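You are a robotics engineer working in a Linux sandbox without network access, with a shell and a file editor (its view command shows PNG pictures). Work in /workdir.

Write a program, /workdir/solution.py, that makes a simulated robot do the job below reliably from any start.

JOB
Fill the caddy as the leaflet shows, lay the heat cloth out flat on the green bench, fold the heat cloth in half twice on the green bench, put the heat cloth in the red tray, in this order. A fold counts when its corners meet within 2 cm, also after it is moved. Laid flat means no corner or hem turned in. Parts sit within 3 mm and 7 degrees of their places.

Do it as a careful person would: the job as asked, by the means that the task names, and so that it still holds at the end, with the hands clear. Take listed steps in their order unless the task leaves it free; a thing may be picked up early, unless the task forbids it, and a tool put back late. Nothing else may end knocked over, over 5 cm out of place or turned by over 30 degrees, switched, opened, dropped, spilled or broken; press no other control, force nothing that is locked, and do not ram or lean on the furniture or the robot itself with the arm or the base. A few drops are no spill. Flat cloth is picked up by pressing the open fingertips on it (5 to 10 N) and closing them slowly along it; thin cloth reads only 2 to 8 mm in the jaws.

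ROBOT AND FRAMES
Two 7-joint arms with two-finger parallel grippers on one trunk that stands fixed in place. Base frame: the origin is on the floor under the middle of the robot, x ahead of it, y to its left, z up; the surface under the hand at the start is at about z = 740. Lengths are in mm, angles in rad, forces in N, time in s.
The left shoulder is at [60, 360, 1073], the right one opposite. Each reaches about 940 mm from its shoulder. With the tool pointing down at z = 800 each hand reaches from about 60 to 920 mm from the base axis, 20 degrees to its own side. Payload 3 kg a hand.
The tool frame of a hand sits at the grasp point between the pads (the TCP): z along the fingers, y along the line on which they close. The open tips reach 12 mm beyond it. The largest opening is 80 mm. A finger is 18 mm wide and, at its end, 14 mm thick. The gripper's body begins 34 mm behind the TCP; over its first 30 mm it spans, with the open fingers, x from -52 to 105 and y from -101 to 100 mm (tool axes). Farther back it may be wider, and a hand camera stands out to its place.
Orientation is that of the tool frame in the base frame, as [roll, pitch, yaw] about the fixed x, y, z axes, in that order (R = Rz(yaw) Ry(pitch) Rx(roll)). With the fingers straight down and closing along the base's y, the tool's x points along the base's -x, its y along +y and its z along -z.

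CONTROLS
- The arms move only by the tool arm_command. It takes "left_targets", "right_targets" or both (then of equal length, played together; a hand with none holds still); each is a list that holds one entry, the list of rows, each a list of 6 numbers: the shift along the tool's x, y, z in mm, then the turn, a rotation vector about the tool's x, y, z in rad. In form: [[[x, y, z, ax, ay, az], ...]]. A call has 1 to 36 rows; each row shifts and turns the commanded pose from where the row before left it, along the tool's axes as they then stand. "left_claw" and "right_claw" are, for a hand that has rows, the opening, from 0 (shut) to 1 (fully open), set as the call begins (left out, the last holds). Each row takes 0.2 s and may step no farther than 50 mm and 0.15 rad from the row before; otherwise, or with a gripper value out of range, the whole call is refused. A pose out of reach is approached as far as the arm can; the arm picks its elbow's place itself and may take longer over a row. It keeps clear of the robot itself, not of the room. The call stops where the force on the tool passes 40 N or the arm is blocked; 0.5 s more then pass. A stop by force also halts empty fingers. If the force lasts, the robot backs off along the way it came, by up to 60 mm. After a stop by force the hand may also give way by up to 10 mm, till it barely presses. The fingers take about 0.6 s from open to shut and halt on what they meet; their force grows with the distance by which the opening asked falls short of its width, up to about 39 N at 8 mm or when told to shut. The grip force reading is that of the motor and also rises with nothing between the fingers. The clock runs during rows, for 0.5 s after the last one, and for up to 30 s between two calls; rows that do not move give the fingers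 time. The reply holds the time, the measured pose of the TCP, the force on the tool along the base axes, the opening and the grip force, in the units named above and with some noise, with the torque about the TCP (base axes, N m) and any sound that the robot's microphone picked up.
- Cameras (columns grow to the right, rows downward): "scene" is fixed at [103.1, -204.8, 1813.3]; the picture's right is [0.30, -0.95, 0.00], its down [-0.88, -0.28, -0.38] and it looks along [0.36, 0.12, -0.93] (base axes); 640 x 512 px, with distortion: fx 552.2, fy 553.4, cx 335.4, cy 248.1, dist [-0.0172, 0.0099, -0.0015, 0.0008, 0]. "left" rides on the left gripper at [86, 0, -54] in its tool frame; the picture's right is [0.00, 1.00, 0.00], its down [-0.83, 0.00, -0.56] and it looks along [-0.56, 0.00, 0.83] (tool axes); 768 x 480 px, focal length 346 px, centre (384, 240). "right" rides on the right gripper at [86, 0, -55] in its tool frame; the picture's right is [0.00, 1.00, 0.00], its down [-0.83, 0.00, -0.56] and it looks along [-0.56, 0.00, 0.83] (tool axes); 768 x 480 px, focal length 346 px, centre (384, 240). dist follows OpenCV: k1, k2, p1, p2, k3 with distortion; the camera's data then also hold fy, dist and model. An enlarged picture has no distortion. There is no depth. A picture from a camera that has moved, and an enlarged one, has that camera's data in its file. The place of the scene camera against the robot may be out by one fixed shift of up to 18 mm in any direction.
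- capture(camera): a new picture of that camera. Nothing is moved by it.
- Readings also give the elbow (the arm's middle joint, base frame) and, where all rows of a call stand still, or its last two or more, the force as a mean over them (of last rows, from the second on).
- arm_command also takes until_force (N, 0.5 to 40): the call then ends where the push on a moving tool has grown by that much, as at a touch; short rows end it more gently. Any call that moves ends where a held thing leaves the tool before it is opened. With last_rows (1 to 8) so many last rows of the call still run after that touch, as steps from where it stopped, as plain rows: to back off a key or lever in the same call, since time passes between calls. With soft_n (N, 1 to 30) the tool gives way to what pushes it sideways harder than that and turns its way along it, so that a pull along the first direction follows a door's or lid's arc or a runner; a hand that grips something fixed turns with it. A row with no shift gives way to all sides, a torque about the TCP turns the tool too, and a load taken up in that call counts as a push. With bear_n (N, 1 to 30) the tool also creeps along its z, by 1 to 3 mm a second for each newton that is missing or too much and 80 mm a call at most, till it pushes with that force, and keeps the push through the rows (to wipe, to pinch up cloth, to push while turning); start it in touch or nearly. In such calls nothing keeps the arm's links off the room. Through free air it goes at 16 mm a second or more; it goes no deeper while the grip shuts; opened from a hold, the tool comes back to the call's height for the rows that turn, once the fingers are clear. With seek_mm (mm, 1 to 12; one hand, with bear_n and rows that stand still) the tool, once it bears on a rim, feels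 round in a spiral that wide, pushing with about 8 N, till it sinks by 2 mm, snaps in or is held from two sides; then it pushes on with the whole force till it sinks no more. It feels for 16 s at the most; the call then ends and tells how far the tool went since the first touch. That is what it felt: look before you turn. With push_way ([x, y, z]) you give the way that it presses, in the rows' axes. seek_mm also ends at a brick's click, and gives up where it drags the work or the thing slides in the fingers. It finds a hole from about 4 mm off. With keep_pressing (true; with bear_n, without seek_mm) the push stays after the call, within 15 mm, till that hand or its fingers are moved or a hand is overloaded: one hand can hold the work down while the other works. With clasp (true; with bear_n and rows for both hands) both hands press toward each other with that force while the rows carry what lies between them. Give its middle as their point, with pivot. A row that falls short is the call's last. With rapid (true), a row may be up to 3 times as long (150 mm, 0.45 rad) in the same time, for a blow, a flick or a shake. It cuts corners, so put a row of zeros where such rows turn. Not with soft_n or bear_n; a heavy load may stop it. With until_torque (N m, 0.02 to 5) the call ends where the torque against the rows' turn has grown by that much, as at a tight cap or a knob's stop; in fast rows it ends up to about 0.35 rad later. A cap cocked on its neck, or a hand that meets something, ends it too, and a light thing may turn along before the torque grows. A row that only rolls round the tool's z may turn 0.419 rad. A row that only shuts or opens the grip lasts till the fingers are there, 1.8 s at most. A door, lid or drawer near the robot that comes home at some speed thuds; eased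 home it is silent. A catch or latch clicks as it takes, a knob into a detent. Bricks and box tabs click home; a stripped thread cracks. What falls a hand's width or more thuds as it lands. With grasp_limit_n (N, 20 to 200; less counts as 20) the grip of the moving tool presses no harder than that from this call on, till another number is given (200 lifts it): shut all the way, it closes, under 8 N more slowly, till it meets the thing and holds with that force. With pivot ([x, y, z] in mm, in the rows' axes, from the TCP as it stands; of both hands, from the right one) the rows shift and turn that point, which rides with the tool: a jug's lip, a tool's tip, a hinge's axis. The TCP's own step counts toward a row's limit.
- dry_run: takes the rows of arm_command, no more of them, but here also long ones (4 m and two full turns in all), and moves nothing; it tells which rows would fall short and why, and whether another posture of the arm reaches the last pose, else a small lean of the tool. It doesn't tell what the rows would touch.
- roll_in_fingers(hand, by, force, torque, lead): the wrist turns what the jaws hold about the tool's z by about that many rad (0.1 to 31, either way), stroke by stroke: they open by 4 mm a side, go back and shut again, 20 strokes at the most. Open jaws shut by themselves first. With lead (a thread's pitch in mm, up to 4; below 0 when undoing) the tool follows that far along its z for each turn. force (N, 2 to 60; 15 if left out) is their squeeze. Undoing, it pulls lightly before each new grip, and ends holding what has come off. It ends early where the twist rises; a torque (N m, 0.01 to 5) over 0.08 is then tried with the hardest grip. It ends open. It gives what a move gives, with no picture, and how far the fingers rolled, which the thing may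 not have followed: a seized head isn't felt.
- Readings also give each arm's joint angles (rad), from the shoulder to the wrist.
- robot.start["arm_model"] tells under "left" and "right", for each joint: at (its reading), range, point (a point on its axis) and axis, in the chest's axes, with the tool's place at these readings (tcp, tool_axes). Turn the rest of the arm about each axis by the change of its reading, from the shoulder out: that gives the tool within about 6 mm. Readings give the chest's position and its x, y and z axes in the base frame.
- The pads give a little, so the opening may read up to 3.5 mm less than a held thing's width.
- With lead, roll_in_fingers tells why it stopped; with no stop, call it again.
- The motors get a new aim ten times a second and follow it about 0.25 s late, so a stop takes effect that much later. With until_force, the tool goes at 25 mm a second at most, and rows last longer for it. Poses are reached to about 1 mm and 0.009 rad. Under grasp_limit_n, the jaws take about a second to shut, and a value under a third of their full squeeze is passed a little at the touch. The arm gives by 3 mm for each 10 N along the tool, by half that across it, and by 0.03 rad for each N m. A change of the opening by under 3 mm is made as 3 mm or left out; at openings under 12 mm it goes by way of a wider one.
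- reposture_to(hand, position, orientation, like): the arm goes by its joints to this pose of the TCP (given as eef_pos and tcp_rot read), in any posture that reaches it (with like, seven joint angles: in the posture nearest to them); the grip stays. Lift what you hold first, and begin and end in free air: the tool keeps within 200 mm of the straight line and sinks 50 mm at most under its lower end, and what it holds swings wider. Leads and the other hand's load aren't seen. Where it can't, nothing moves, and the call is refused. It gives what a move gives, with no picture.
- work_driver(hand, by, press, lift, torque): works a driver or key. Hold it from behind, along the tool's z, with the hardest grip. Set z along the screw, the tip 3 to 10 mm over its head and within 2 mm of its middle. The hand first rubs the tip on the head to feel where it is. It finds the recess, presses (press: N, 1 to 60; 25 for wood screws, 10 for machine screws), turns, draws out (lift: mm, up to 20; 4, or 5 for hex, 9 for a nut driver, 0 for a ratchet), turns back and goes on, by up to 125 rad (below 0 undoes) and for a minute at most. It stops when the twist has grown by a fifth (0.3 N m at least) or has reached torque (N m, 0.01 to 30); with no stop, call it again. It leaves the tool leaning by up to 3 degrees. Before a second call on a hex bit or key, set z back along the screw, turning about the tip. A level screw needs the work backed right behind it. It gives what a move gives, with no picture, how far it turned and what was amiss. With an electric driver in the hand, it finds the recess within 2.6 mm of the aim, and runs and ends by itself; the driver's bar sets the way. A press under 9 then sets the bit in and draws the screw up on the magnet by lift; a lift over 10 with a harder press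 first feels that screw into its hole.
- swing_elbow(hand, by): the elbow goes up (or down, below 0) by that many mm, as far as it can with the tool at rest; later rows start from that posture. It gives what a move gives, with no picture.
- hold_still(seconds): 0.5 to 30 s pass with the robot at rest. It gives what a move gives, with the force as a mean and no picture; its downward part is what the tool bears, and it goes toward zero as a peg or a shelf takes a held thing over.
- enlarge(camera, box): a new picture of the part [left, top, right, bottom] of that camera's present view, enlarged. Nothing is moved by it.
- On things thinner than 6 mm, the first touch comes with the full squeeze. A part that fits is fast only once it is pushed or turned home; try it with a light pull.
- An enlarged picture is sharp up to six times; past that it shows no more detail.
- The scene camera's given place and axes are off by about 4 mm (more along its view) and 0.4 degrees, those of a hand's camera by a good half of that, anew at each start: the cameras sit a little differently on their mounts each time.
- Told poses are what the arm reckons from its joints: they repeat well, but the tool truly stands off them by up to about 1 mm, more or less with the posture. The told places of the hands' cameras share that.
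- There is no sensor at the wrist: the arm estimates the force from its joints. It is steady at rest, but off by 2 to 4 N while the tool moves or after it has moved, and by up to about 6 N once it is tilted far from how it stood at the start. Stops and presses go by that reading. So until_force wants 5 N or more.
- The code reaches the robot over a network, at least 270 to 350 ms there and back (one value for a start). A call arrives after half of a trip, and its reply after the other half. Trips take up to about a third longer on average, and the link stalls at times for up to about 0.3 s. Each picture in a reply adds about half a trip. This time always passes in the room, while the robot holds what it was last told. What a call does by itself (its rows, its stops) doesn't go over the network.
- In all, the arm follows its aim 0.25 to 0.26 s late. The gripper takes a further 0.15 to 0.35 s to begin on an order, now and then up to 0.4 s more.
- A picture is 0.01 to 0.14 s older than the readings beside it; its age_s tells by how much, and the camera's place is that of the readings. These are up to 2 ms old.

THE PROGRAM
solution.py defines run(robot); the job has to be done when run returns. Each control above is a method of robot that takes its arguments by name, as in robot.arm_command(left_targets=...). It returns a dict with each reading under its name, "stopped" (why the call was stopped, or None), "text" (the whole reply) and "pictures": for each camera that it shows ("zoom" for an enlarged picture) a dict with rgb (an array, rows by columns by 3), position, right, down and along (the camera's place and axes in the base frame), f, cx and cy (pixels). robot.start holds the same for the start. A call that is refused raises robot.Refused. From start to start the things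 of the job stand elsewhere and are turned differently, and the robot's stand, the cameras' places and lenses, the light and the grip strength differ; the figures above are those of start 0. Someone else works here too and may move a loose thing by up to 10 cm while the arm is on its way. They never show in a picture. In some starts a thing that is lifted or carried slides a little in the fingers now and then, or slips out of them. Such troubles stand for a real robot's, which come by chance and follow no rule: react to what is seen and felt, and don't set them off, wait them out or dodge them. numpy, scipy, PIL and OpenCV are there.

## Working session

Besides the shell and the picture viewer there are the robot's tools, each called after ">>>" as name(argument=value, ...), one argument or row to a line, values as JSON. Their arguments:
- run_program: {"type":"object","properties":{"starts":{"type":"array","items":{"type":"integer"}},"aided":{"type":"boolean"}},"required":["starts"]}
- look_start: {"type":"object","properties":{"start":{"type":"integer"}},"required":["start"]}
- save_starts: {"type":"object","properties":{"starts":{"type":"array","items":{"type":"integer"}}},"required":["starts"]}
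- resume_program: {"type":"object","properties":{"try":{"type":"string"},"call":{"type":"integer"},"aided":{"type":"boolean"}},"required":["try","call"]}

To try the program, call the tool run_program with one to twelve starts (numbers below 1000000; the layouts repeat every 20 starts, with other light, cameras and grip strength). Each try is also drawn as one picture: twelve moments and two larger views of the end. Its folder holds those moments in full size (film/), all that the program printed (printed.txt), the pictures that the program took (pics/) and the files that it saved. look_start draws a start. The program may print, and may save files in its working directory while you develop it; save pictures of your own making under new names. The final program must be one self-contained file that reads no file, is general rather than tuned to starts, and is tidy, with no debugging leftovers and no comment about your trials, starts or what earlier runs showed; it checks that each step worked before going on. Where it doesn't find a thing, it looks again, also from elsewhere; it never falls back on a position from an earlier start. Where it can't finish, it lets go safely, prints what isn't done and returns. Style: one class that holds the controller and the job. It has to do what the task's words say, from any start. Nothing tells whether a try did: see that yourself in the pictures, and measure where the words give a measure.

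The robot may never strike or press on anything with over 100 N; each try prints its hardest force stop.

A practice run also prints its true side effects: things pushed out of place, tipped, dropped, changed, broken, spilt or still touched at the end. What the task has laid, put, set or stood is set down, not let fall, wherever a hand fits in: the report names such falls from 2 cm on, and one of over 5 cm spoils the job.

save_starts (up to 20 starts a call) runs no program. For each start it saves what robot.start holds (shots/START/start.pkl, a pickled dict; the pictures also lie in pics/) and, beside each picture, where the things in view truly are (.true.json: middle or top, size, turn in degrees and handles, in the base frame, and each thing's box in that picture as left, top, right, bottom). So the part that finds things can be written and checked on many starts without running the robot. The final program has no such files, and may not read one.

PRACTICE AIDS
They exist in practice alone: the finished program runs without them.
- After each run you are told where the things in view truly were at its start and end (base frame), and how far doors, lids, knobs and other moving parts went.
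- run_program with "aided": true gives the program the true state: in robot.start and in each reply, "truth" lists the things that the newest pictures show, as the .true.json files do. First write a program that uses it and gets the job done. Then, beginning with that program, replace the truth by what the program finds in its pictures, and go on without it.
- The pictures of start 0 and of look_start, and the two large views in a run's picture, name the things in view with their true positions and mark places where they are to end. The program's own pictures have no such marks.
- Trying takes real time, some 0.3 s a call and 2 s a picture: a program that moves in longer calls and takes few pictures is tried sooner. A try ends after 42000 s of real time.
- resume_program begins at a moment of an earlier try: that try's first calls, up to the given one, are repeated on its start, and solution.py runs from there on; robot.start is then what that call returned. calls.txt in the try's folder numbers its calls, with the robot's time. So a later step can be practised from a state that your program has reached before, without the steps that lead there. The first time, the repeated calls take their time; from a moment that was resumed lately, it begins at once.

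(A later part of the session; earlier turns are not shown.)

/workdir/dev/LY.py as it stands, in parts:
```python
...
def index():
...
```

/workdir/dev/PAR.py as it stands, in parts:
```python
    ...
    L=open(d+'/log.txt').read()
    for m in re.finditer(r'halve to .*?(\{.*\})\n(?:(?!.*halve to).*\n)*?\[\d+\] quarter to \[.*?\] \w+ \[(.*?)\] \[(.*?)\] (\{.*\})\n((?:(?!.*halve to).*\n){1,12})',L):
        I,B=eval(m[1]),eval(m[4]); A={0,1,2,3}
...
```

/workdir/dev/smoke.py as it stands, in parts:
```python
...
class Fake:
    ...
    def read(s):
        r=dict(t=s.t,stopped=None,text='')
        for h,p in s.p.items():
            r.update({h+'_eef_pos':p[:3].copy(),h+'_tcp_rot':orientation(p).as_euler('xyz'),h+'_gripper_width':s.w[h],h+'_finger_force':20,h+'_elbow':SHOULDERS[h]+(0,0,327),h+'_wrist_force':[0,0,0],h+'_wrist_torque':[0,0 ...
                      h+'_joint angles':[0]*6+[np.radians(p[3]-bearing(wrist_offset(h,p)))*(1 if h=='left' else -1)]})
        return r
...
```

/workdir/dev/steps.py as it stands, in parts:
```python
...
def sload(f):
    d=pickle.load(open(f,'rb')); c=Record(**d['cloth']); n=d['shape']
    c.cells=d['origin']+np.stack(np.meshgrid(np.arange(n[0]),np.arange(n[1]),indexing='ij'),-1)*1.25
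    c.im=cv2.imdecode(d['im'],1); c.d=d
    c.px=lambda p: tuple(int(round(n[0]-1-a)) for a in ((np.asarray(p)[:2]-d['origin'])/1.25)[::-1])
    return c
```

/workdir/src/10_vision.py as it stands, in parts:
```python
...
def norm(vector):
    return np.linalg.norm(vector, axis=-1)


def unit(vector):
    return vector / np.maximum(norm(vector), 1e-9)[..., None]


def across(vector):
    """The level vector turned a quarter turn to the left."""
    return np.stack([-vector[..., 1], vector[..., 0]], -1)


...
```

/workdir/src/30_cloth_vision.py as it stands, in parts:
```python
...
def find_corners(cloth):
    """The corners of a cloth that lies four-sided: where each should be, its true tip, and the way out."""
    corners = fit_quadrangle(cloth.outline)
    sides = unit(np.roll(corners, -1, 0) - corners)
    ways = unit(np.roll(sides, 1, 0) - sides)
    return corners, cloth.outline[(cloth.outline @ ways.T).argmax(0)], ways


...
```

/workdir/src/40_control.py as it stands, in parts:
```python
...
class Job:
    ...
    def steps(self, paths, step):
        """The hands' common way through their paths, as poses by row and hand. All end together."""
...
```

```bash
cd /workdir && sed -n 1,200p src/20_hand.py | sed -n 1,110p; sed -n 150,251p src/30_cloth_vision.py
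```

```text
# ---------------------------------------------------------------- the hand and its ways
# A tool pose is (x, y, z, yaw, pitch, roll). With all angles zero the fingers point down, close
# along y, and the camera is on the robot's side. Pitch leans the wrist away from the camera.

DOWN = Rotation.from_euler('y', 180, degrees=True)
SHOULDERS = {'left': np.array([60.0, 360.0, 1073.0]), 'right': np.array([60.0, -360.0, 1073.0])}
OTHER = {'left': 'right', 'right': 'left'}
WRIST_REACH = (292.0, 768.0)
OUTWARD = {'left': -90.0, 'right': 90.0}  # yaws at which the hands face each other, cameras outward
LOOKING = {'left': 70.0, 'right': -70.0}  # yaws at which the cameras reach farthest across the bench
LEAFLET_TOP = BENCH + 265
CARRY = HOLE_FLOOR + TUBE.height + 28  # height at which the foot of a part clears all others


def orientation(poses):
    return Rotation.from_euler('ZYX', np.asarray(poses, float)[..., 3:], degrees=True) * DOWN


def tool_pose(place, height, yaw=0.0, pitch=0.0, roll=0.0):
    return np.array([place[0], place[1], height, yaw, pitch, roll], float)


def raised(poses, height):
    poses = np.array(poses, float)
    poses[..., 2] = height
    return poses


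def pose_with(point, place, pose):
    """The pose, shifted so that a point of the tool's frame comes to a place."""
    return np.r_[place - orientation(pose).apply(point), pose[3:]]


def rows_between(poses):
    """The rows of a command that leads through the poses."""
    turns = orientation(poses)
    back = turns[:-1].inv()
    return np.hstack([back.apply(np.diff(poses[:, :3], axis=0)), (back * turns[1:]).as_rotvec()]).tolist()


def wrist_offset(hand, poses):
    """From the shoulder to the wrist."""
    return poses[..., :3] - 210 * orientation(poses).apply(UP) - SHOULDERS[hand]


def strain(hand, poses):
    """How far poses go beyond the arm's easy range, in mm of reach or degrees of twist."""
    offset = wrist_offset(hand, poses)
    twist = (poses[..., 3] - bearing(offset.T)) * (1 if hand == 'left' else -1)
    return np.max([WRIST_REACH[0] - norm(offset), norm(offset) - WRIST_REACH[1], -200 - twist, twist - 110], 0)


def within_reach(hand, poses):
    """The poses, shifted toward or away from the shoulder as far as the arm needs it."""
    offset = wrist_offset(hand, poses)
    low, high = (np.sqrt(np.maximum(limit ** 2 - offset[:, 2] ** 2, 0)) for limit in WRIST_REACH)
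    level = norm(offset[:, :2])
    poses = poses.copy()
    poses[:, :2] += unit(offset[:, :2]) * (np.clip(level, low, high) - level)[:, None]
    return poses


def clearance(poses, opening, points, closing=False):
    """For each pose, how near the hand comes to any of the points; negative where it covers one."""
    half, inner = opening / 2, -1e3 if closing else opening / 2
    boxes = np.array([  # spans along the tool's x, sideways from its middle, and behind the TCP
        (-9, 9, inner, half + 14, -12, 6), (-9, 9, inner, half + 17, 6, 12), (-9, 9, inner, half + 21, 12, 17),
        (-10, 10, inner, half + 26, 17, 35), (-21, 21, -1e3, 101, 34, 100), (-27, 27, -1e3, 101, 55, 100),
        (-52, 0, -1e3, 17, 44, 100), (0, 80, -1e3, 17, 69, 100), (75, 106, -1e3, 16, 49, 100),
        (-58, 58, -1e3, 58, 100, 280)], np.float32)
    poses = np.atleast_2d(poses)
    nearest = np.full(len(poses), 60.0)
    for index, (pose, axes) in enumerate(zip(poses, orientation(poses).as_matrix())):
        local = ((points - pose[:3]) @ axes * (1, 1, -1)).astype(np.float32)
        local[:, 1] = np.abs(local[:, 1])
        local = local[(np.abs(local[:, :2]).max(1) < 150) & (local[:, 2] > -50), None]
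        if len(local):
            outside = np.maximum(boxes[:, ::2] - local, local - boxes[:, 1::2])
            nearest[index] = (norm(np.maximum(outside, 0)) + np.minimum(outside.max(-1), 0)).min()
    return nearest


def part_points(name, pose, foot=BENCH):
    """Points on the surface of an upright part."""
    part = PARTS[name]
    rim = placed(ring(part.radius, 16, part.square)[0], pose)
    top = part.height if name in TUBE_COLOURS else part.band[1]
    layers = [at(rim, foot + height) for height in np.arange(top, 20, -9)]
    return np.vstack(layers + [at([pose] * 3, foot + np.linspace(top, part.height, 3))])


def caddy_points(pose):
    return at(placed(grid((-85, -55), (86, 56), 10).reshape(-1, 2), pose), CADDY_TOP)


def leaflet_points(pose):
    points = grid((0, -216), (193, 217), 12).reshape(-1, 2)
    heights = np.interp(points[:, 0], (0, 136, 160, 193), (BENCH + 15, LEAFLET_TOP, LEAFLET_TOP, BENCH + 15))
    return at(placed(points, pose), heights)


def tray_points(pose):
    return at(placed(ring(115, 80, square=True)[0], pose), BENCH + 30)


def grip_options(name, pose, height, pitch, shift, opening, points):
    """The tool poses within reach that hold a standing part, with the room that each leaves."""
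    yaws = pose[2] + np.arange(-450, 451, 90 if PARTS[name].square else 5)
    ways = unit(np.roll(tips, -1, 0) - tips)
    middles = (np.roll(tips, -1, 0) + tips) / 2
    for middle, way in zip(middles, ways):
        along, inside = (cloth.outline - middle) @ way, (cloth.outline - middle) @ across(way)
        middle += across(way) * np.median(inside[np.argsort(np.abs(along) + np.abs(inside) / 4)[:9]])
    return middles, across(ways)


def side_toward(cloth, direction):
    """The middle of the side of the cloth that faces a direction, and the way in from there."""
    middles, ways = find_middles(cloth)
    index = (ways @ heading(direction)).argmin()
    return middles[index], ways[index]


def flaw_at(cloth, place, way, lack):
    """What is amiss at a place on the outline: how much cloth is lacking there, and how far it stands up.

    It is a tent if it also stands up well inside the hem's proper line, and a curl otherwise.
    """
    edge, behind = (height_near(cloth, place - way * depth, 6, 50) for depth in (6, max(25 - lack, 10)))
    thickness = height_near(cloth, place - way * 8, 20)
    height, tent = min(max(edge, behind), 2 * thickness + 3), behind > 8 and thickness > 6.5
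    high = cloth.mask & (norm(cloth.cells - place) < 36) & (cloth.heights > 0.75 * height)
    if tent and high.any():
        place = place + across(way) * ((cloth.cells[high].mean(0) - place) @ across(way))
    return Record(place=place, way=way, lack=lack, height=height, tent=tent, thickness=thickness)


def find_flaws(cloth):
    """Where the cloth falls short of a full square or stands up, worst first, each with the way to its hem's middle.

    Of two opposite hems that may be the cause of a lack, the one that is turned in is the thicker.
    """
    tree, (corners, tips, ways) = KDTree(cloth.outline), find_corners(cloth)
    ends = np.where(norm(tips - corners)[:, None] > 9, corners, tips)
    sides = np.roll(ends, -1, 0) - ends
    lacks = np.maximum(CLOTH - 2 - norm(sides), 0)
    shares = np.linspace(0.1, 0.9, 17)[:, None]
    flaws = []
    for index, (corner, end, side) in enumerate(zip(corners, ends, sides)):
        outward = -across(unit(side))
        hem = end + side * shares + outward * np.interp(shares, (0, 1), lacks[[index - 1, index - 3]])
        for points, way, (most, highest) in ((corner[None], ways[index], (9, 8.5)), (hem, outward, (10, 14))):
            depths, nearest = tree.query(points)
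            depths *= value_at(cloth, cloth.mask, points) < 0.5
            found = [flaw_at(cloth, place, unit(point - place + 10 * way) if depth else way, depth)
                     for point, place, depth in zip(points, cloth.outline[nearest], depths)]
            sizes = np.array([max(flaw.lack / most, flaw.height / highest) for flaw in found])
            weights = np.cumsum(sizes ** 3 * (sizes > 1))
            if weights[-1]:
                flaws.append(found[np.searchsorted(weights, weights[-1] / 2)])
    for flaw in flaws:
        hem = unit(sides[np.abs(sides @ flaw.way).argmin()])
        flaw.hem = hem * np.sign((cloth.centre - flaw.place) @ hem)
    flaws = [flaw for flaw in flaws if flaw.thickness > 4.5 or not any(
        flaw.way @ other.way < -0.95 and other.thickness >= flaw.thickness + 2 for other in flaws)]
    return sorted(flaws, key=lambda flaw: -max(flaw.lack, flaw.height) * min(flaw.thickness + 1, 8))


def side_lengths(corners):
    return norm(np.roll(corners, -1, 0) - corners)


def is_flat(cloth):
    """Whether the cloth is a full square, with straight hems and sharp corners."""
    corners, tips, _ = find_corners(cloth)
    hems = np.linspace(corners, np.roll(corners, -1, 0), 40)
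    lacks = KDTree(cloth.outline).query(hems)[0] * (value_at(cloth, cloth.mask, hems) < 0.5)
    return side_lengths(corners).min() > CLOTH - 9 and side_lengths(tips).min() > CLOTH - 13 and lacks.max() < 8


def is_oblong(cloth, length):
    """Whether the cloth is a rectangle of half its width and a length."""
    corners, tips, _ = find_corners(cloth)
    excess = np.sort(side_lengths(corners)) - np.repeat((CLOTH / 2, length), 2)
    return -8 < excess.min() and excess.max() < 16 and norm(tips - corners).max() < 40


def loose_corners(cloth, crease):
    """The corners of a folded cloth that lie opposite the direction of the crease: their tips, ways out and heights."""
    return [Record(place=tip, way=way, height=min(height_near(cloth, tip - way * 14, 14, 85), 20))
            for _, tip, way in zip(*find_corners(cloth)) if way @ heading(crease) < -0.4]


def raggedness(view, corner, floor):
    """About how far the layers of a loose corner are apart, over a floor at a height.

    It shows in how blunt and how notched the corner is, and in the span of the tips that stick out of it.
    """
    cells = grid(corner.place - 100, corner.place + 100, 0.5)
    mask = largest(opened(blend([view], 'cloth', at(cells, BENCH + 4))[0] > 0.5, 1))
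    if mask.mean() < 0.02:
        return np.inf
    outline = outline_of(mask, cells, 1.0)
    outline = outline - outline[(outline @ corner.way).argmax()]
    near = np.float32(outline[norm(outline) < 55])
    notch = -gap(cv2.convexHull(near)[:, 0], near).min()
    frames = (turned(near, turn - bearing(corner.way)) for turn in range(20, 71))
    blunt = min(points.max(0).sum() - points.sum(1).max() for points in frames)
    tips = outline[find_tips(outline, 4, 140)[1] & (norm(outline) < 45)]
    return max(blunt + 2 * notch, np.hypot(norm(tips[:, None] - tips).max(initial=0), corner.height - floor - 2))
```

```bash
cd /workdir && for d in runs/158_start* runs/160_start* runs/155_start*; do s=${d##*start}; m=$((s%20)); case $m in 0|3|7|10|13|15) n=N;; *) n=W;; esac; echo "$n $s $(grep -m1 'halve to' $d/log.txt | sed 's/.*halve to//') $(grep -m1 'quarter to' $d/log.txt | sed 's/.*quarter to//; s/\.[0-9]*//g; s/  */ /g') $(grep -m1 'stack 0' $d/log.txt | awk '{print "D",$(NF-2)}')"; done | sed 's/\.[0-9]*//g; s/  */ /g' | sort -s -k1,1; for s in 342 349 359 350 355 360 363 370; do echo $s; sed -n '/quarter to/,/quartered/p' runs/158_start$s/log.txt | grep -v -E "move|quarter|pinch" | cut -c1-110 | head -12; done
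```

```text
N 350 [490 -90 183] {2, 3} [ 558 -189 200 ] [420 -94 754 182 22 0 ] [ 758 -490 1016 0 -23 0 ] {1, 2} D 16
N 353 
N 355 [490 -90 180] {0, 1} [ 558 -139 200 ] [421 -91 754 180 22 0 ] [ 758 -440 1016 0 -23 0 ] {1, 2} D 27
N 360 [510 -70 20] {2, 3} [ 522 -296 200 ] [573 -46 754 21 22 0 ] [ 722 -597 1016 0 -23 0 ] {0, 3} D 22
N 363 [490 -70 -3] {0, 3} [ 552 -139 200 ] [560 -74 754 -2 22 0 ] [ 752 -440 1016 0 -23 0 ] {2, 3} D 55
N 367 
N 370 [490 -70 7] {2, 3} [ 555 -189 200 ] [559 -62 754 6 22 0 ] [ 755 -490 1016 0 -23 0 ] {0, 3} D 29
N 373 [ 470 -150 204] {0, 1} [ 555 -245 200 ] [ 409 -179 754 204 22 0 ] [ 755 -546 1016 0 -23 0 ] {1, 2} 
N 403 [510 -70 -7] {2, 3} [ 555 -139 200 ] [579 -80 754 -7 22 0 ] [ 755 -440 1016 0 -23 0 ] {0, 3} D 23
N 407 [ 550 -170 6] {1, 2} [ 555 -239 200 ] [ 615 -163 754 6 22 0 ] [ 755 -540 1016 0 -23 0 ] {0, 1} D 39
N 410 [530 -90 1] {2, 3} [ 552 -197 200 ] [598 -90 754 1 22 0 ] [ 752 -497 1016 0 -23 0 ] {0, 3} D 13
N 413 [ 450 -170 200] {0, 1} [ 555 -239 200 ] [ 593 -102 754 23 22 0 ] [ 755 -540 1016 0 -23 0 ] {0, 3} D 23
N 320 [510 -70 19] {2, 3} [ 525 -319 200 ] [576 -47 754 19 22 0 ] [ 725 -585 1016 0 -23 0 ] {0, 3} D 18
N 323 [490 -70 0] {2, 3} [ 555 -174 200 ] [557 -74 754 -0 22 0 ] [ 755 -440 1016 0 -23 0 ] {0, 3} D 29
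N 327 [ 510 -150 14] {0, 1} [ 555 -269 200 ] [ 578 -131 754 13 22 0 ] [ 755 -535 1016 0 -23 0 ] {0, 3} D 26
N 330 [490 -70 9] {0, 1} [ 555 -219 200 ] [557 -60 754 9 22 0 ] [ 755 -485 1016 0 -23 0 ] {0, 3} D 21
W 342 [610 -70 -1] {2, 3} [666 -65 -70 ] [676 -74 754 -1 22 0 ] [ 310 62 1016 90 -23 -0 ] {1, 2} D 10
W 349 [630 -70 -3] {2, 3} [666 -71 -70 ] [696 -73 755 -3 11 0 ] [ 310 54 1014 90 -34 0 ] {1, 2} D 14
W 352 [430 -70 181] {0, 3} 
W 359 [530 -70 180] {2, 3} [ 665 -113 -70 ] [460 -72 754 180 22 0 ] [ 309 14 1016 90 -23 -0 ] {0, 3} D 22
W 401 [470 -90 183] {0, 1} [ 621 -164 -70 ] [401 -94 754 183 22 0 ] [ 265 -36 1016 90 -23 -0 ] {0, 3} D 13
W 402 
W 404 [ 570 -170 -1] {2, 3} [ 616 -194 -70 ] [ 639 -173 754 -2 22 0 ] [ 260 -66 1016 90 -23 -0 ] {1, 2} 
W 405 [550 -90 80] {2, 3} [ 614 -161 -65 ] [563 -20 754 80 22 0 ] [ 255 -43 1016 90 -23 -0 ] {1, 2} D 9
W 406 [530 -90 4] {2, 3} [ 571 -143 -70 ] [599 -86 754 4 22 0 ] [ 217 -15 1016 90 -23 -0 ] {1, 2} D 6
W 408 [570 -30 -3] {2, 3} [616 -20 -70 ] [637 -37 754 -4 22 0 ] [ 260 107 1016 90 -23 -0 ] {1, 2} D 5
W 409 [610 150 1] {2, 3} 
W 412 [430 -90 179] {1, 2} [ 573 -110 -65 ] [361 -87 754 179 22 0 ] [ 217 7 1016 90 -23 -0 ] {2, 3} D 19
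W 321 [490 -70 179] {1, 2} [ 616 -164 -70 ] [416 -73 754 181 22 0 ] [ 260 -36 1016 90 -23 -0 ] {0, 1} D 21
W 322 [510 -70 179] {0, 1} [660 -98 -70 ] [441 -71 754 179 22 0 ] [ 304 29 1016 90 -23 -0 ] {0, 3} D 21
W 324 [ 590 -150 8] {2, 3} [ 616 -167 -70 ] [ 661 -143 754 8 22 0 ] [ 260 -39 1016 90 -23 -0 ] {1, 2} D 7
W 325 [ 550 -150 -15] {1, 2} [ 619 -162 -60 ] [ 617 -169 754 -14 22 0 ] [ 260 -55 1016 90 -23 -0 ] {2, 3} D 20
W 326 [530 -90 4] {2, 3} [ 566 -116 -70 ] [600 -86 754 3 22 0 ] [ 215 11 1016 90 -23 -0 ] {1, 2} D 9
W 328 [570 -10 -4] {2, 3} [611 -17 -70 ] [638 -18 754 -5 22 0 ] [ 255 110 1016 90 -23 -0 ] {1, 2} D 7
W 329 [530 -50 175] {0, 1} [666 -98 -70 ] [460 -46 754 175 22 0 ] [ 310 29 1016 90 -23 -0 ] {0, 3} D 10
W 331 [510 -70 -3] {2, 3} [561 -62 -70 ] [575 -77 754 -4 22 0 ] [ 212 65 1016 90 -23 -0 ] {1, 2} D 25
342
[702] soft 5.6 5.4
[711] hang top [-14. -16. -29. -35.] [ 9. -8.  3.  8.] [-208. -209. -214. -211.] 5.0
[717] hang low [ -7. -11. -23. -29.] [ 7. -8.  5.  8.] [-208. -210. -215. -212.] 5.0
[725] hang straight [-203. -199. -203. -202.] [ 6. 15. 14. 17.] [-27. -26. -25. -24.] 4.5
[731] stack 1 -45 [9 0 5 3] [-3  0  2  4] [0 1 2 3] 10 10 4.2
[735] stack 0 -45 [8 0 5 3] [-4  0  2  4] [0 1 2 3] 10 9 4.8
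349
[731] soft 5.8 7.0
[740] hang top [  5.  -8. -21. -20.] [14.  3.  4.  8.] [-208. -218. -212. -212.] 5.1
[746] hang low [  9.  -4. -17. -16.] [14.  3.  4.  8.] [-208. -218. -212. -212.] 5.1
[754] hang straight [-198. -198. -200. -200.] [25. 35. 24. 26.] [-27. -25. -17. -16.] 5.1
[760] stack 1 -45 [7 0 9 8] [-8  0 -8 -5] [ 0  2 10 11] 14 12 4.9
[764] stack 0 -45 [6 0 9 7] [-8  0 -8 -6] [ 0  2 10 10] 14 12 5.3
359
[1052] soft 5.8 4.4
[1062] hang top [ -7. -33. -34. -48.] [ 10. -10. -13.  -3.] [-217. -214. -214. -211.] 5.0
[1067] hang low [ -2. -29. -29. -42.] [  8.  -7. -13.  -3.] [-217. -215. -214. -213.] 5.0
[1074] hang straight [-203. -204. -201. -202.] [21. 10.  6.  7.] [-26. -19. -19. -11.] 5.0
[1081] stack 1 -45 [-8  0  1  0] [ 8  0 -5 -3] [ 1  9  8 17] 21 16 5.0
[1085] stack 0 -45 [-7  0  1  1] [ 9  0 -5 -4] [ 0  9  8 16] 22 16 5.0
350
[1109] grip ('stopped in row 3 (right hand): the held thing left the tool; the commanded pose is now the measu
[1111] soft 5.6 6.6
[1122] hang top [31. 11. -0. -1.] [ -1. -10.  -6.  11.] [-210. -215. -211. -216.] 4.8
[1133] hang low [ 21. -19. -27. -29.] [-4.  2. -8. 11.] [-209. -217. -213. -215.] 4.4
[1143] hang straight [-206. -201. -199. -200.] [11. 19.  6. 20.] [-27. -23. -14. -16.] 4.0
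[1150] stack 1 45 [10  0  7  0] [ -5   0 -11   0] [ 0  3 13 11] 16 13 4.0
[1154] stack 0 45 [ 9  0  6 -1] [ -5   0 -11   0] [ 0  3 13 11] 16 13 4.4
355
[672] soft 5.4 6.0
[684] hang top [  1. -10. -14. -16.] [  9.   1. -11.  11.] [-220. -216. -222. -214.] 4.8
[695] hang low [-10. -23. -26. -25.] [  7. -14. -26.   4.] [-219. -216. -222. -215.] 4.4
[701] hang rocked [-19. -30. -34. -35.] [  6. -16. -26.   1.] [-219. -216. -221. -215.] 4.2
[711] hang straight [-202. -204. -209. -201.] [ 9.  2.  1. 25.] [-24. -23. -20. -24.] 4.2
[718] stack 1 45 [ -5   0   5 -15] [ 4  0  1 17] [0 1 4 0] 26 26 4.1
[722] stack 0 45 [ -4   0   6 -13] [ 5  0  1 18] [0 2 4 0] 27 26 4.6
360
[804] grip ('stopped in row 3 (right hand): the held thing left the tool; the commanded pose is now the measur
[806] soft 5.7 5.0
[818] hang top [19. 21.  8. -9.] [11.  2. -4.  7.] [-216. -217. -218. -213.] 5.7
[828] hang low [ -7. -12. -31. -40.] [ 16.  -6. -22.  -7.] [-216. -216. -215. -209.] 4.9
[838] hang straight [-200. -204. -204. -199.] [-6.  1. -3. 14.] [-25. -24. -20. -12.] 4.9
[846] stack 1 45 [  1   0   2 -11] [-8  0 -3  7] [ 0  1  6 14] 24 19 4.6
[850] stack 0 45 [  0   0   2 -10] [-8  0 -3  7] [ 0  1  5 14] 22 17 4.9
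363
[1134] grip ('stopped in row 3 (right hand): the held thing left the tool; the commanded pose is now the measu
[1137] soft 5.7 4.7
[1148] hang top [-18. -29. -26. -39.] [ 21.  -0. -10.  -0.] [-213. -214. -219. -210.] 5.7
[1158] hang low [-24. -38. -30. -45.] [ 17.  -7. -25. -13.] [-213. -214. -218. -208.] 5.1
[1165] hang rocked [-27. -40. -32. -48.] [ 20.  -8. -25.  -9.] [-213. -213. -218. -207.] 5.1
[1176] hang straight [-184. -199. -206. -202.] [52. 25.  3.  8.] [-18. -16. -25. -16.] 4.6
[1183] stack 1 45 [-28   0  19  13] [ 14   0 -14 -13] [ 8 10  0 10] 55 54 4.3
[1187] stack 0 45 [-27   0  18  12] [ 15   0 -16 -14] [ 8  9  1 10] 55 55 4.6
370
[861] soft 5.1 5.9
[872] hang top [26. 22. 15. 11.] [16.  6. -7. 10.] [-212. -216. -215. -209.] 5.1
[883] hang low [  2.  -6. -18. -17.] [ 24.   4. -14.   4.] [-214. -218. -214. -209.] 4.8
[890] hang rocked [ -1. -13. -27. -24.] [ 26.   3. -14.   6.] [-214. -219. -215. -209.] 4.8
[901] hang straight [-193. -203. -202. -195.] [38. 22. 13. 28.] [-24. -24. -21. -20.] 4.8
[909] stack 1 45 [-17   0   5  -9] [ 9  0 -9  1] [3 3 6 6] 28 28 4.1
[913] stack 0 45 [-16   0   5  -8] [11  0 -9  2] [4 3 6 6] 29 28 4.4
```

```bash
cd /workdir && cat > dev/PAR.py <<'E'
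import sys,re,glob,numpy as np
res={}
for r in sys.argv[1:]:
  for d in sorted(glob.glob(f'runs/{r}_start*')):
    s=int(d.split('start')[-1]); n='N' if s%20 in (0,3,7,10,13,15) else 'W'; H=I=B=None
    try: L=open(d+'/log.txt').read().split('\n')
    except: continue
    for l in L:
        if 'halve to' in l and '{' in l: I=eval(l[l.index('{'):])
        if 'quarter to' in l and '{' in l: B=eval(l[l.index('{'):])
        if 'FOLDED 330' in l: H=re.findall(r'(\d+)\]\)$',l); H=H and H[0]
        if re.match(r'\[\d+\] stack ',l) and I and B:
            m=re.search(r'stack \S+ (-?45) \[([^\]]*)\] \[([^\]]*)\] \[([^\]]*)\] (\d+)',l)
            ob=list(B-I); B=None
            if m and len(ob)==1:
                a,b=[np.array(m[k].split(),int) for k in (2,3)]
                d2=round(np.hypot(a[:,None]-a,b[:,None]-b).max())
                res.setdefault((n,m[1],'odd' if ob[0]%2 else 'even'),[]).append(f'{r}/{s}:H{H},D{m[5]}({d2})')
for k in sorted(res): print(k,' '.join(res[k]))
E
python dev/PAR.py 132 133 140 144 152 155 156 158 160; cat dev/steps.py | head -30; sed -n 120,150p src/30_cloth_vision.py
```

```text
('N', '45', 'even') 140/263:H5,D17(16) 140/267:H11,D17(16) 140/273:H10,D25(26) 140/283:H5,D130(130) 152/300:H6,D12(11) 152/303:H9,D23(22) 152/307:H13,D19(14) 155/320:H7,D18(16) 155/323:H9,D29(28) 156/333:H10,D21(22) 156/335:H4,D306(306) 158/355:H13,D26(26) 158/360:H8,D24(19) 158/363:H13,D55(55) 158/370:H7,D28(28) 160/403:H8,D23(23) 160/407:H16,D39(37) 160/410:H6,D13(13) 160/413:H6,D23(23)
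('N', '45', 'odd') 140/250:H26,D22(21) 140/260:H14,D14(6) 140/275:H12,D12(11) 140/295:H15,D108(108) 152/310:H8,D18(17) 152/313:H13,D16(13) 155/327:H28,D26(26) 155/330:H15,D21(17) 156/340:H30,D24(19) 158/350:H12,D16(13) 160/403:H19,D22(18) 160/410:H23,D25(24)
('W', '-45', 'even') 155/321:H9,D21(16) 156/332:H9,D39(39) 156/336:H15,D28(18) 158/359:H11,D21(16) 160/401:H37,D25(24)
('W', '-45', 'odd') 140/256:H7,D14(14) 152/301:H6,D8(4) 152/302:H13,D22(15) 152/306:H8,D6(5) 152/309:H13,D25(19) 155/322:H11,D21(15) 155/324:H12,D7(6) 155/325:H17,D20(13) 155/325:H24,D20(19) 155/326:H7,D9(8) 155/328:H10,D7(6) 155/329:H5,D10(10) 155/331:H7,D25(25) 156/334:H13,D12(9) 156/341:H27,D53(52) 158/342:H10,D10(9) 158/349:H7,D14(12) 160/401:H6,D13(11) 160/405:H4,D9(9) 160/406:H7,D6(6) 160/406:H6,D18(15) 160/408:H6,D5(5) 160/412:H13,D19(4)
exec(open('/workdir/dev/V.py').read().split("if __name__")[0])
def sload(f):
    d=pickle.load(open(f,'rb')); c=Record(**d['cloth']); n=d['shape']
    c.cells=d['origin']+np.stack(np.meshgrid(np.arange(n[0]),np.arange(n[1]),indexing='ij'),-1)*1.25
    c.im=cv2.imdecode(d['im'],1); c.d=d
    c.px=lambda p: tuple(int(round(n[0]-1-a)) for a in ((np.asarray(p)[:2]-d['origin'])/1.25)[::-1])
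    return c


def fit_quadrangle(outline):
    """The corners, counterclockwise, of the four-sided shape that an outline follows."""
    corners = cv2.boxPoints(cv2.minAreaRect(np.float32(outline))).astype(float)
    if cv2.contourArea(np.float32(corners), oriented=True) < 0:
        corners = corners[::-1]
    for reach in (25, 8, 4):
        lines = []
        for start, end in zip(corners, np.roll(corners, -1, 0)):
            way, length = unit(end - start), norm(end - start)
            along, inside = (outline - start) @ way, (outline - start) @ across(way)
            near = (along > 20) & (along < length - 20) & (np.abs(inside) < reach)
            slope, offset = np.polyfit(along[near], inside[near], 1) if near.sum() > 20 else (0, 0)
            lines.append((start + across(way) * offset, unit(way + across(way) * slope)))
        corners = np.array([meeting(lines[index - 1], lines[index]) for index in range(4)])
    return corners


def find_corners(cloth):
    """The corners of a cloth that lies four-sided: where each should be, its true tip, and the way out."""
    corners = fit_quadrangle(cloth.outline)
    sides = unit(np.roll(corners, -1, 0) - corners)
    ways = unit(np.roll(sides, 1, 0) - sides)
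    return corners, cloth.outline[(cloth.outline @ ways.T).argmax(0)], ways


def find_middles(cloth):
    """The middle of each side of a cloth that lies four-sided, halfway between its tips, and the ways in."""
    tips = find_corners(cloth)[1]
    ways = unit(np.roll(tips, -1, 0) - tips)
```

```bash
cd /workdir; cat > dev/DG.py <<'E'
import sys,glob,re
exec(open('/workdir/dev/steps.py').read())
for r in sys.argv[1:]:
  for d in sorted(glob.glob(f'/workdir/runs/{r}_start*')):
    try: L=open(d+'/log.txt').read().split('\n')
    except: continue
    st=None; o=[]
    for i,l in enumerate(L):
        m=re.match(r'\[\d+\] STEP (\d+)',l)
        if m: st=int(m[1])
        if 'halve to' in l:
            c=sload(f'{d}/steps/{st:02d}.pkl')
            if not c.d['truth']: continue
            T=np.array(c.d['truth']['own_corners'])[:,:2]
            co,tips,_=find_corners(c); k=norm(co-T[0]).argmin()
            co,tips=np.roll(co,-k,0),np.roll(tips,-k,0)
            f=lambda p: norm(p[0]-p[2])-norm(p[1]-p[3])
            x=c.cells[c.mask]-c.cells[c.mask].mean(0); u=unit(co[0]-co[2]); mo=(np.std(x@u)/np.std(x@across(u))-1)*467
            o.append(f'true {f(T):.0f} fit {f(co):.0f} tips {f(tips):.0f} mom {mo:.0f}')
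    if o: print(d.split('/')[-1],' | '.join(o))
E
python dev/DG.py 152 155 156 158 160
```

```text
152_start300 true 8 fit 6 tips 8 mom 6
152_start301 true -3 fit -2 tips -5 mom -3
152_start302 true 12 fit 16 tips 15 mom 18
152_start303 true 1 fit 5 tips 3 mom 4
152_start306 true -2 fit -3 tips -3 mom -3
152_start307 true 7 fit 1 tips 7 mom 4 | true -6 fit -11 tips -12 mom -10
152_start308 true 22 fit 9 tips 16 mom 10
152_start309 true -3 fit 4 tips -2 mom 2
152_start310 true 3 fit -4 tips 0 mom -3
152_start313 true 2 fit 6 tips 10 mom 6
155_start320 true 3 fit 4 tips -1 mom 3
155_start321 true 4 fit 3 tips 5 mom 3
155_start322 true 1 fit 3 tips 5 mom 4
155_start323 true -5 fit -3 tips -3 mom -3
155_start324 true 10 fit 8 tips 9 mom 8
155_start325 true 2 fit -5 tips -6 mom -6 | true 12 fit 11 tips 6 mom 10
155_start326 true 2 fit 5 tips 1 mom 4
155_start327 true 9 fit 2 tips 4 mom 1
155_start328 true 0 fit 3 tips -1 mom 1
155_start329 true -1 fit 3 tips -0 mom 2
155_start330 true 6 fit 1 tips 4 mom 1
155_start331 true 1 fit -4 tips 4 mom -1
156_start332 true 11 fit 8 tips 12 mom 9
156_start333 true 3 fit 2 tips 5 mom 3
156_start334 true -0 fit 2 tips -0 mom 0
156_start335 true 7 fit 8 tips 6 mom 7
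156_start336 true 7 fit -3 tips -1 mom -3
156_start337 true 7 fit 5 tips 8 mom 6
156_start339 true 6 fit 4 tips 4 mom 4
156_start340 true 12 fit 1 tips 1 mom 1
156_start341 true 4 fit -0 tips 2 mom 0
158_start342 true 2 fit 6 tips 3 mom 5
158_start349 true 13 fit 9 tips 13 mom 10
158_start350 true 2 fit -1 tips 0 mom -1
158_start352 true 8 fit 7 tips 8 mom 7
158_start355 true 18 fit 13 tips 20 mom 15
158_start359 true 5 fit -4 tips -3 mom -4
158_start360 true 5 fit 6 tips 7 mom 6
158_start363 true 12 fit 2 tips 4 mom 3
158_start370 true 4 fit 4 tips 2 mom 3
158_start373 true 9 fit 7 tips 12 mom 8
160_start401 true 3 fit 3 tips 3 mom 3 | true 6 fit 3 tips 2 mom 3
160_start403 true -0 fit 3 tips 5 mom 4 | true -9 fit -14 tips -9 mom -13 | true -0 fit -3 tips 5 mom -1
160_start404 true 5 fit 6 tips 0 mom 4
160_start405 true 5 fit 9 tips 9 mom 9
160_start406 true 8 fit 12 tips 11 mom 12 | true 13 fit 12 tips 15 mom 13
160_start407 true 5 fit -1 tips 7 mom 0
160_start408 true 0 fit 1 tips -0 mom 0
160_start409 true 10 fit 4 tips 9 mom 5
160_start410 true 10 fit 4 tips 6 mom 4 | true -1 fit -14 tips -10 mom -13
160_start412 true 7 fit 4 tips 5 mom 4
160_start413 true 11 fit 6 tips 13 mom 7 | true 8 fit 4 tips 7 mom 4
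```

```bash
cd /workdir && cat > dev/OR.py <<'E'
import sys,glob,re,numpy as np
for r in sys.argv[1:]:
  for d in sorted(glob.glob(f'/workdir/runs/{r}_start*')):
    try: L=open(d+'/log.txt').read().split('\n')
    except: continue
    o=[]; T=None; sh=0; I=None
    for l in L:
        m=re.match(r'\[\d+\] STEP \d+ (\[\[.*?\]\])',l)
        if m: T=np.array(eval(m[1]))[:,:2]
        m=re.match(r'\[\d+\] cloth .*?([\d.]+)\)\)$',l)
        if m: sh=float(m[1])
        def ang(T): u=T[0]-T[2]; v=T[1]-T[3]; return f"{(np.degrees(np.arctan2(u[1],u[0]))+90)%180-90:+.0f}{'u' if u[0]*v[1]-u[1]*v[0]>0 else 'd'}"
        if ' kinds ' in l and T is not None: o.append(f'{sh:.1f}'[1:]+':'+ang(T))
        m=re.match(r'\[\d+\] lay .* True$',l)
        if m: o.append('F')
        if 'halve to' in l and T is not None: o.append('HALVE'+ang(T)); I=eval(l[l.index('{'):]) if '{' in l else None
        if 'quarter to' in l and I:
            top=[k for k in range(4) if k not in I]; e=[k for k in top if k%2==0][0]; od=[k for k in top if k%2][0]
            u=T[e]-T[od]; u/=np.linalg.norm(u); o.append(f'shear {(T[top].mean(0)-T[list(I)].mean(0))@u:.1f}'); I=None
        if 'ATTEMPT' in l: o.append('|')
    print(d.split('/')[-1].replace('_start','/'),' '.join(o)[:150])
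E
python dev/OR.py 152 155 156 158 160
```

```text
152/300 | .4:-81u .0:-30u HALVE-21u shear 4.3
152/301 | .4:+82u .0:-53u HALVE-46u shear 3.0
152/302 | .3:+88u .4:-84u .5:-70u .0:-46u .0:-45d .0:+44u HALVE-45d shear 5.5
152/303 | .3:-75u .8:-46u HALVE-49u shear 1.2
152/304 
152/305 | .4:+82u .0:-36u .0:-33u .8:-38d .9:-20d .8:-33d .9:-63d .9:-47d
152/306 | .4:-81u .0:-52u HALVE-46u shear 1.9
152/307 | .3:+87u .0:-29u .9:-31u .9:-30u HALVE+65d shear 7.8 .5:-71d | .5:+74d .4:-82d .6:-42u HALVE-26u shear -3.4
152/308 | .3:-78u .9:-46u .0:-46u .0:+46d .9:-49u HALVE+42d .5:+81d | .9:+52d
152/309 | .3:-66u .0:-40u .0:-46u HALVE-44d shear -2.0 .3:-7u | .3:-14u .4:+43d .4:+57u .0:-45u
152/310 | .3:-86u .9:-38u .0:-45u HALVE+40d shear 1.3 .2:-54d | .4:+31u .6:-80u .0:-51u
152/313 | .4:-74u .0:-24u .9:-21u HALVE+70d shear 2.9
155/320 | .4:-81u .0:-24u HALVE-25u shear 1.4
155/321 | .4:+82u .9:-56u HALVE+45u shear -0.0
155/322 | .3:+88u .0:-46u HALVE-45u shear 1.5 .3:-85d | .3:-19d .6:-65u .0:-47u .0:-53u
155/323 | .3:-75u .8:-40u .0:+37u HALVE-44u shear -2.5 .3:-73d | .4:+73u .4:+55u .6:-21d
155/324 | .3:-78u .0:-42u HALVE-36u shear 3.5
155/325 | .4:+82u .0:-40u .0:-40u HALVE+49d shear 1.3 .3:-45u | .4:-53d .0:+54d HALVE+51d shear 10.4
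155/326 | .4:-81u .0:-44u HALVE-41u shear 2.9
155/327 | .3:+87u .3:+88u .0:-36u .0:-37u HALVE+60d shear 13.1 .3:+0d | .4:-28u .0:+59u .0:+66u
155/328 | .3:-78u .0:-47u HALVE-50u shear -0.2
155/329 | .3:-66u .0:-45u HALVE-49u shear -0.4
155/330 | .3:-86u .8:-38u .0:-37u HALVE+55d shear 4.5
155/331 | .4:-79u .8:-47u .7:+69u HALVE-49u shear 2.2 .3:+6d | .3:+27d .4:+51d .4:-83d .6:+75d .7:-84d .0:-46d
156/332 | .3:+72u .6:-35u HALVE+48u shear 5.5 .2:-63u | .2:-37u .3:+15u .8:+48u
156/333 | .4:-74u .0:-25u HALVE-26u shear 4.3
156/334 | .3:-82u .0:-49u HALVE-46u shear 1.8
156/335 | .4:-84u .0:-48u HALVE-45u shear 2.5
156/336 | .3:+84u .4:+81u .0:-46u .0:-45u .0:-44u HALVE+45d shear 1.0 .2:-43u |
156/337 | .3:-64u .0:-32u .0:-42u .0:-41u .0:-40u .0:-40u HALVE-49d .5:-2d | .6:+42d .6:+42d
156/338 | .4:-63u .9:-33u .9:-49u .0:+55u
156/339 | .3:-85u .8:-39u .0:-46u HALVE+46u shear -0.2 .3:-78u | .3:+8u .4:+73u .6:+32d
156/340 | .4:-81u .8:-26u .0:-22u .0:-25u HALVE+67d shear 13.4 .2:-35d |
156/341 | .4:+82u .6:+87u HALVE-44u shear -0.9 .2:+82u | .2:+11d .3:+2d .6:+67d
156/343 | .3:-75u .9:-44u .0:-46u .0:-50u .0:+48d
156/347 | .3:+87u .4:-82d .8:-30d .8:-14d .8:-13d .8:-16d .8:-22d .0:-33d
158/342 | .3:+88u .0:-44u HALVE-46u shear 3.8
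158/349 | .3:-66u .0:-43u HALVE-49u shear 4.0
158/350 | .3:-86u .9:-40u .0:-48u .0:-49u .0:-50u F HALVE+48d shear 0.9
158/352 | .3:+72u .5:-29u HALVE+47u .5:-83u | .5:-82u .2:-22d .2:-50u .2:+21d
158/353 | .4:-74u .4:-36d .3:-37d .2:-69d .2:+3u .3:+5u .3:-20u
158/355 | .4:-84u HALVE-46u shear 9.0 .3:-90u | .3:+84u .3:+16u .3:-75u
158/359 | .3:-85u .0:-46u .0:-48u .0:-49u F HALVE+46d shear 1.5
158/360 | .4:-80u .0:-26u HALVE-24u shear 4.3 .3:+0u | .3:+11u
158/363 | .3:-75u .0:-46u .0:+45u .0:+50u F HALVE-48d shear 2.0 .3:-81u |
158/367 | .3:+87u .2:-3d .3:-12d .2:-22d .3:-70u .4:-23d .3:-13u
158/370 | .3:-86u .9:-35u HALVE-37u shear 2.3 .3:-72d | .3:-41u .5:-60d
158/373 | .4:-74u HALVE-21u shear 7.0 .2:+41d | .2:-34u .4:+48u .6:+41d .4:-54u
160/401 | .4:+82u .9:-51u .8:-40u HALVE-41u shear 2.2 .3:-63d F | .5:+22d .4:-90d .7:-53d .9:+60d HALVE+50d shear 15.7
160/402 | .3:+88u .8:-40u .8:-44u .4:+44d .4:+83d .5:+52u .5:-87d
160/403 | .3:-75u .9:-44u HALVE-52u shear 1.7 .3:-45d | .6:-62u .8:-28u HALVE+45u .5:-89u | .9:+52u HALVE+48u shear -4.2
160/404 | .3:-78u .0:-50u HALVE-47u shear 3.3 .3:-63u | .5:-65d .5:+75d .5:-51d .4:-89d .8:+58d
160/405 | .4:+82u .0:-37u HALVE-35u shear 2.1 .3:+45d | .3:-52u .4:+74d .5:-21d .9:-29d
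160/406 | .4:-81u .0:-40u HALVE-41u shear 4.9 .3:-22u | .6:-35u .0:+43u HALVE-44u shear 3.1 .3:+23d .3:+50u F | .4:+25d
160/407 | .3:+87u .3:+87u .4:-78d .6:-45d .0:-44d .0:-47d HALVE-38d shear 3.0
160/408 | .4:-78u .0:-47u HALVE-48u shear 0.6 .3:-90u | .3:+66d .6:+61d .6:+85d .0:-44d .0:-51d
160/409 | .3:-66u .4:+89d .7:-42d HALVE+47d .5:-90d | .5:+46d .5:+77d .5:+35d .0:-44d F
160/410 | .3:-86u .9:-38u .0:-45u HALVE-44u shear 2.6 .3:-73d | .6:-44u HALVE+45u shear 7.3 .3:-68d |
160/412 | .3:+72u .4:+76u .7:-40u .0:-45u .0:-44u F HALVE-46d shear 3.0 .3:+37u |
160/413 | .4:-74u HALVE-25u .5:-69u | .0:-18u HALVE-21u shear 4.4 .3:-77d | .6:-9u .0:-18u .0:-21u .0:-22u F
```

```bash
cd /workdir && cat > dev/TX.py <<'E'
import sys,glob,re
exec(open('/workdir/dev/steps.py').read())
ims=[]
for r in sys.argv[1:]:
  for d in sorted(glob.glob(f'/workdir/runs/{r}_start*')):
    try: L=open(d+'/log.txt').read().split('\n')
    except: continue
    for i,l in enumerate(L):
        m=re.match(r'\[\d+\] STEP (\d+)',l)
        if m: st=int(m[1])
        if 'halve to' in l:
            c=sload(f'{d}/steps/{st:02d}.pkl')
            if not c.d['truth']: continue
            T=np.array(c.d['truth']['own_corners'])[:,:2]
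            M=cv2.getPerspectiveTransform(np.float32([c.px(p) for p in T]),np.float32([(10,10),(274,10),(274,274),(10,274)]))
            ims.append(cv2.warpPerspective(c.im,M,(284,284)).astype(np.float32).mean(-1))
ims=np.array(ims); hp=np.array([i/cv2.GaussianBlur(i,(0,0),12)-1 for i in ims])
f=lambda a,k: np.clip(128+a*k,0,255).astype(np.uint8)
sp=np.fft.fftshift((np.abs(np.fft.fft2(hp[:,40:244,40:244]*np.outer(np.hanning(204),np.hanning(204))))**2).mean(0))
sp=cv2.resize(f(np.log(sp)-np.log(sp).mean(),40),(284,284))
cv2.imwrite('/workdir/v/m.png',np.vstack([np.hstack([f(h,1500) for h in hp[:4]]),np.hstack([f(hp[4],1500),f(hp[5],1500),f(hp.mean(0),4000),sp])]))
print(len(ims))
E
python dev/TX.py 158 160 155
```

```text
40
```

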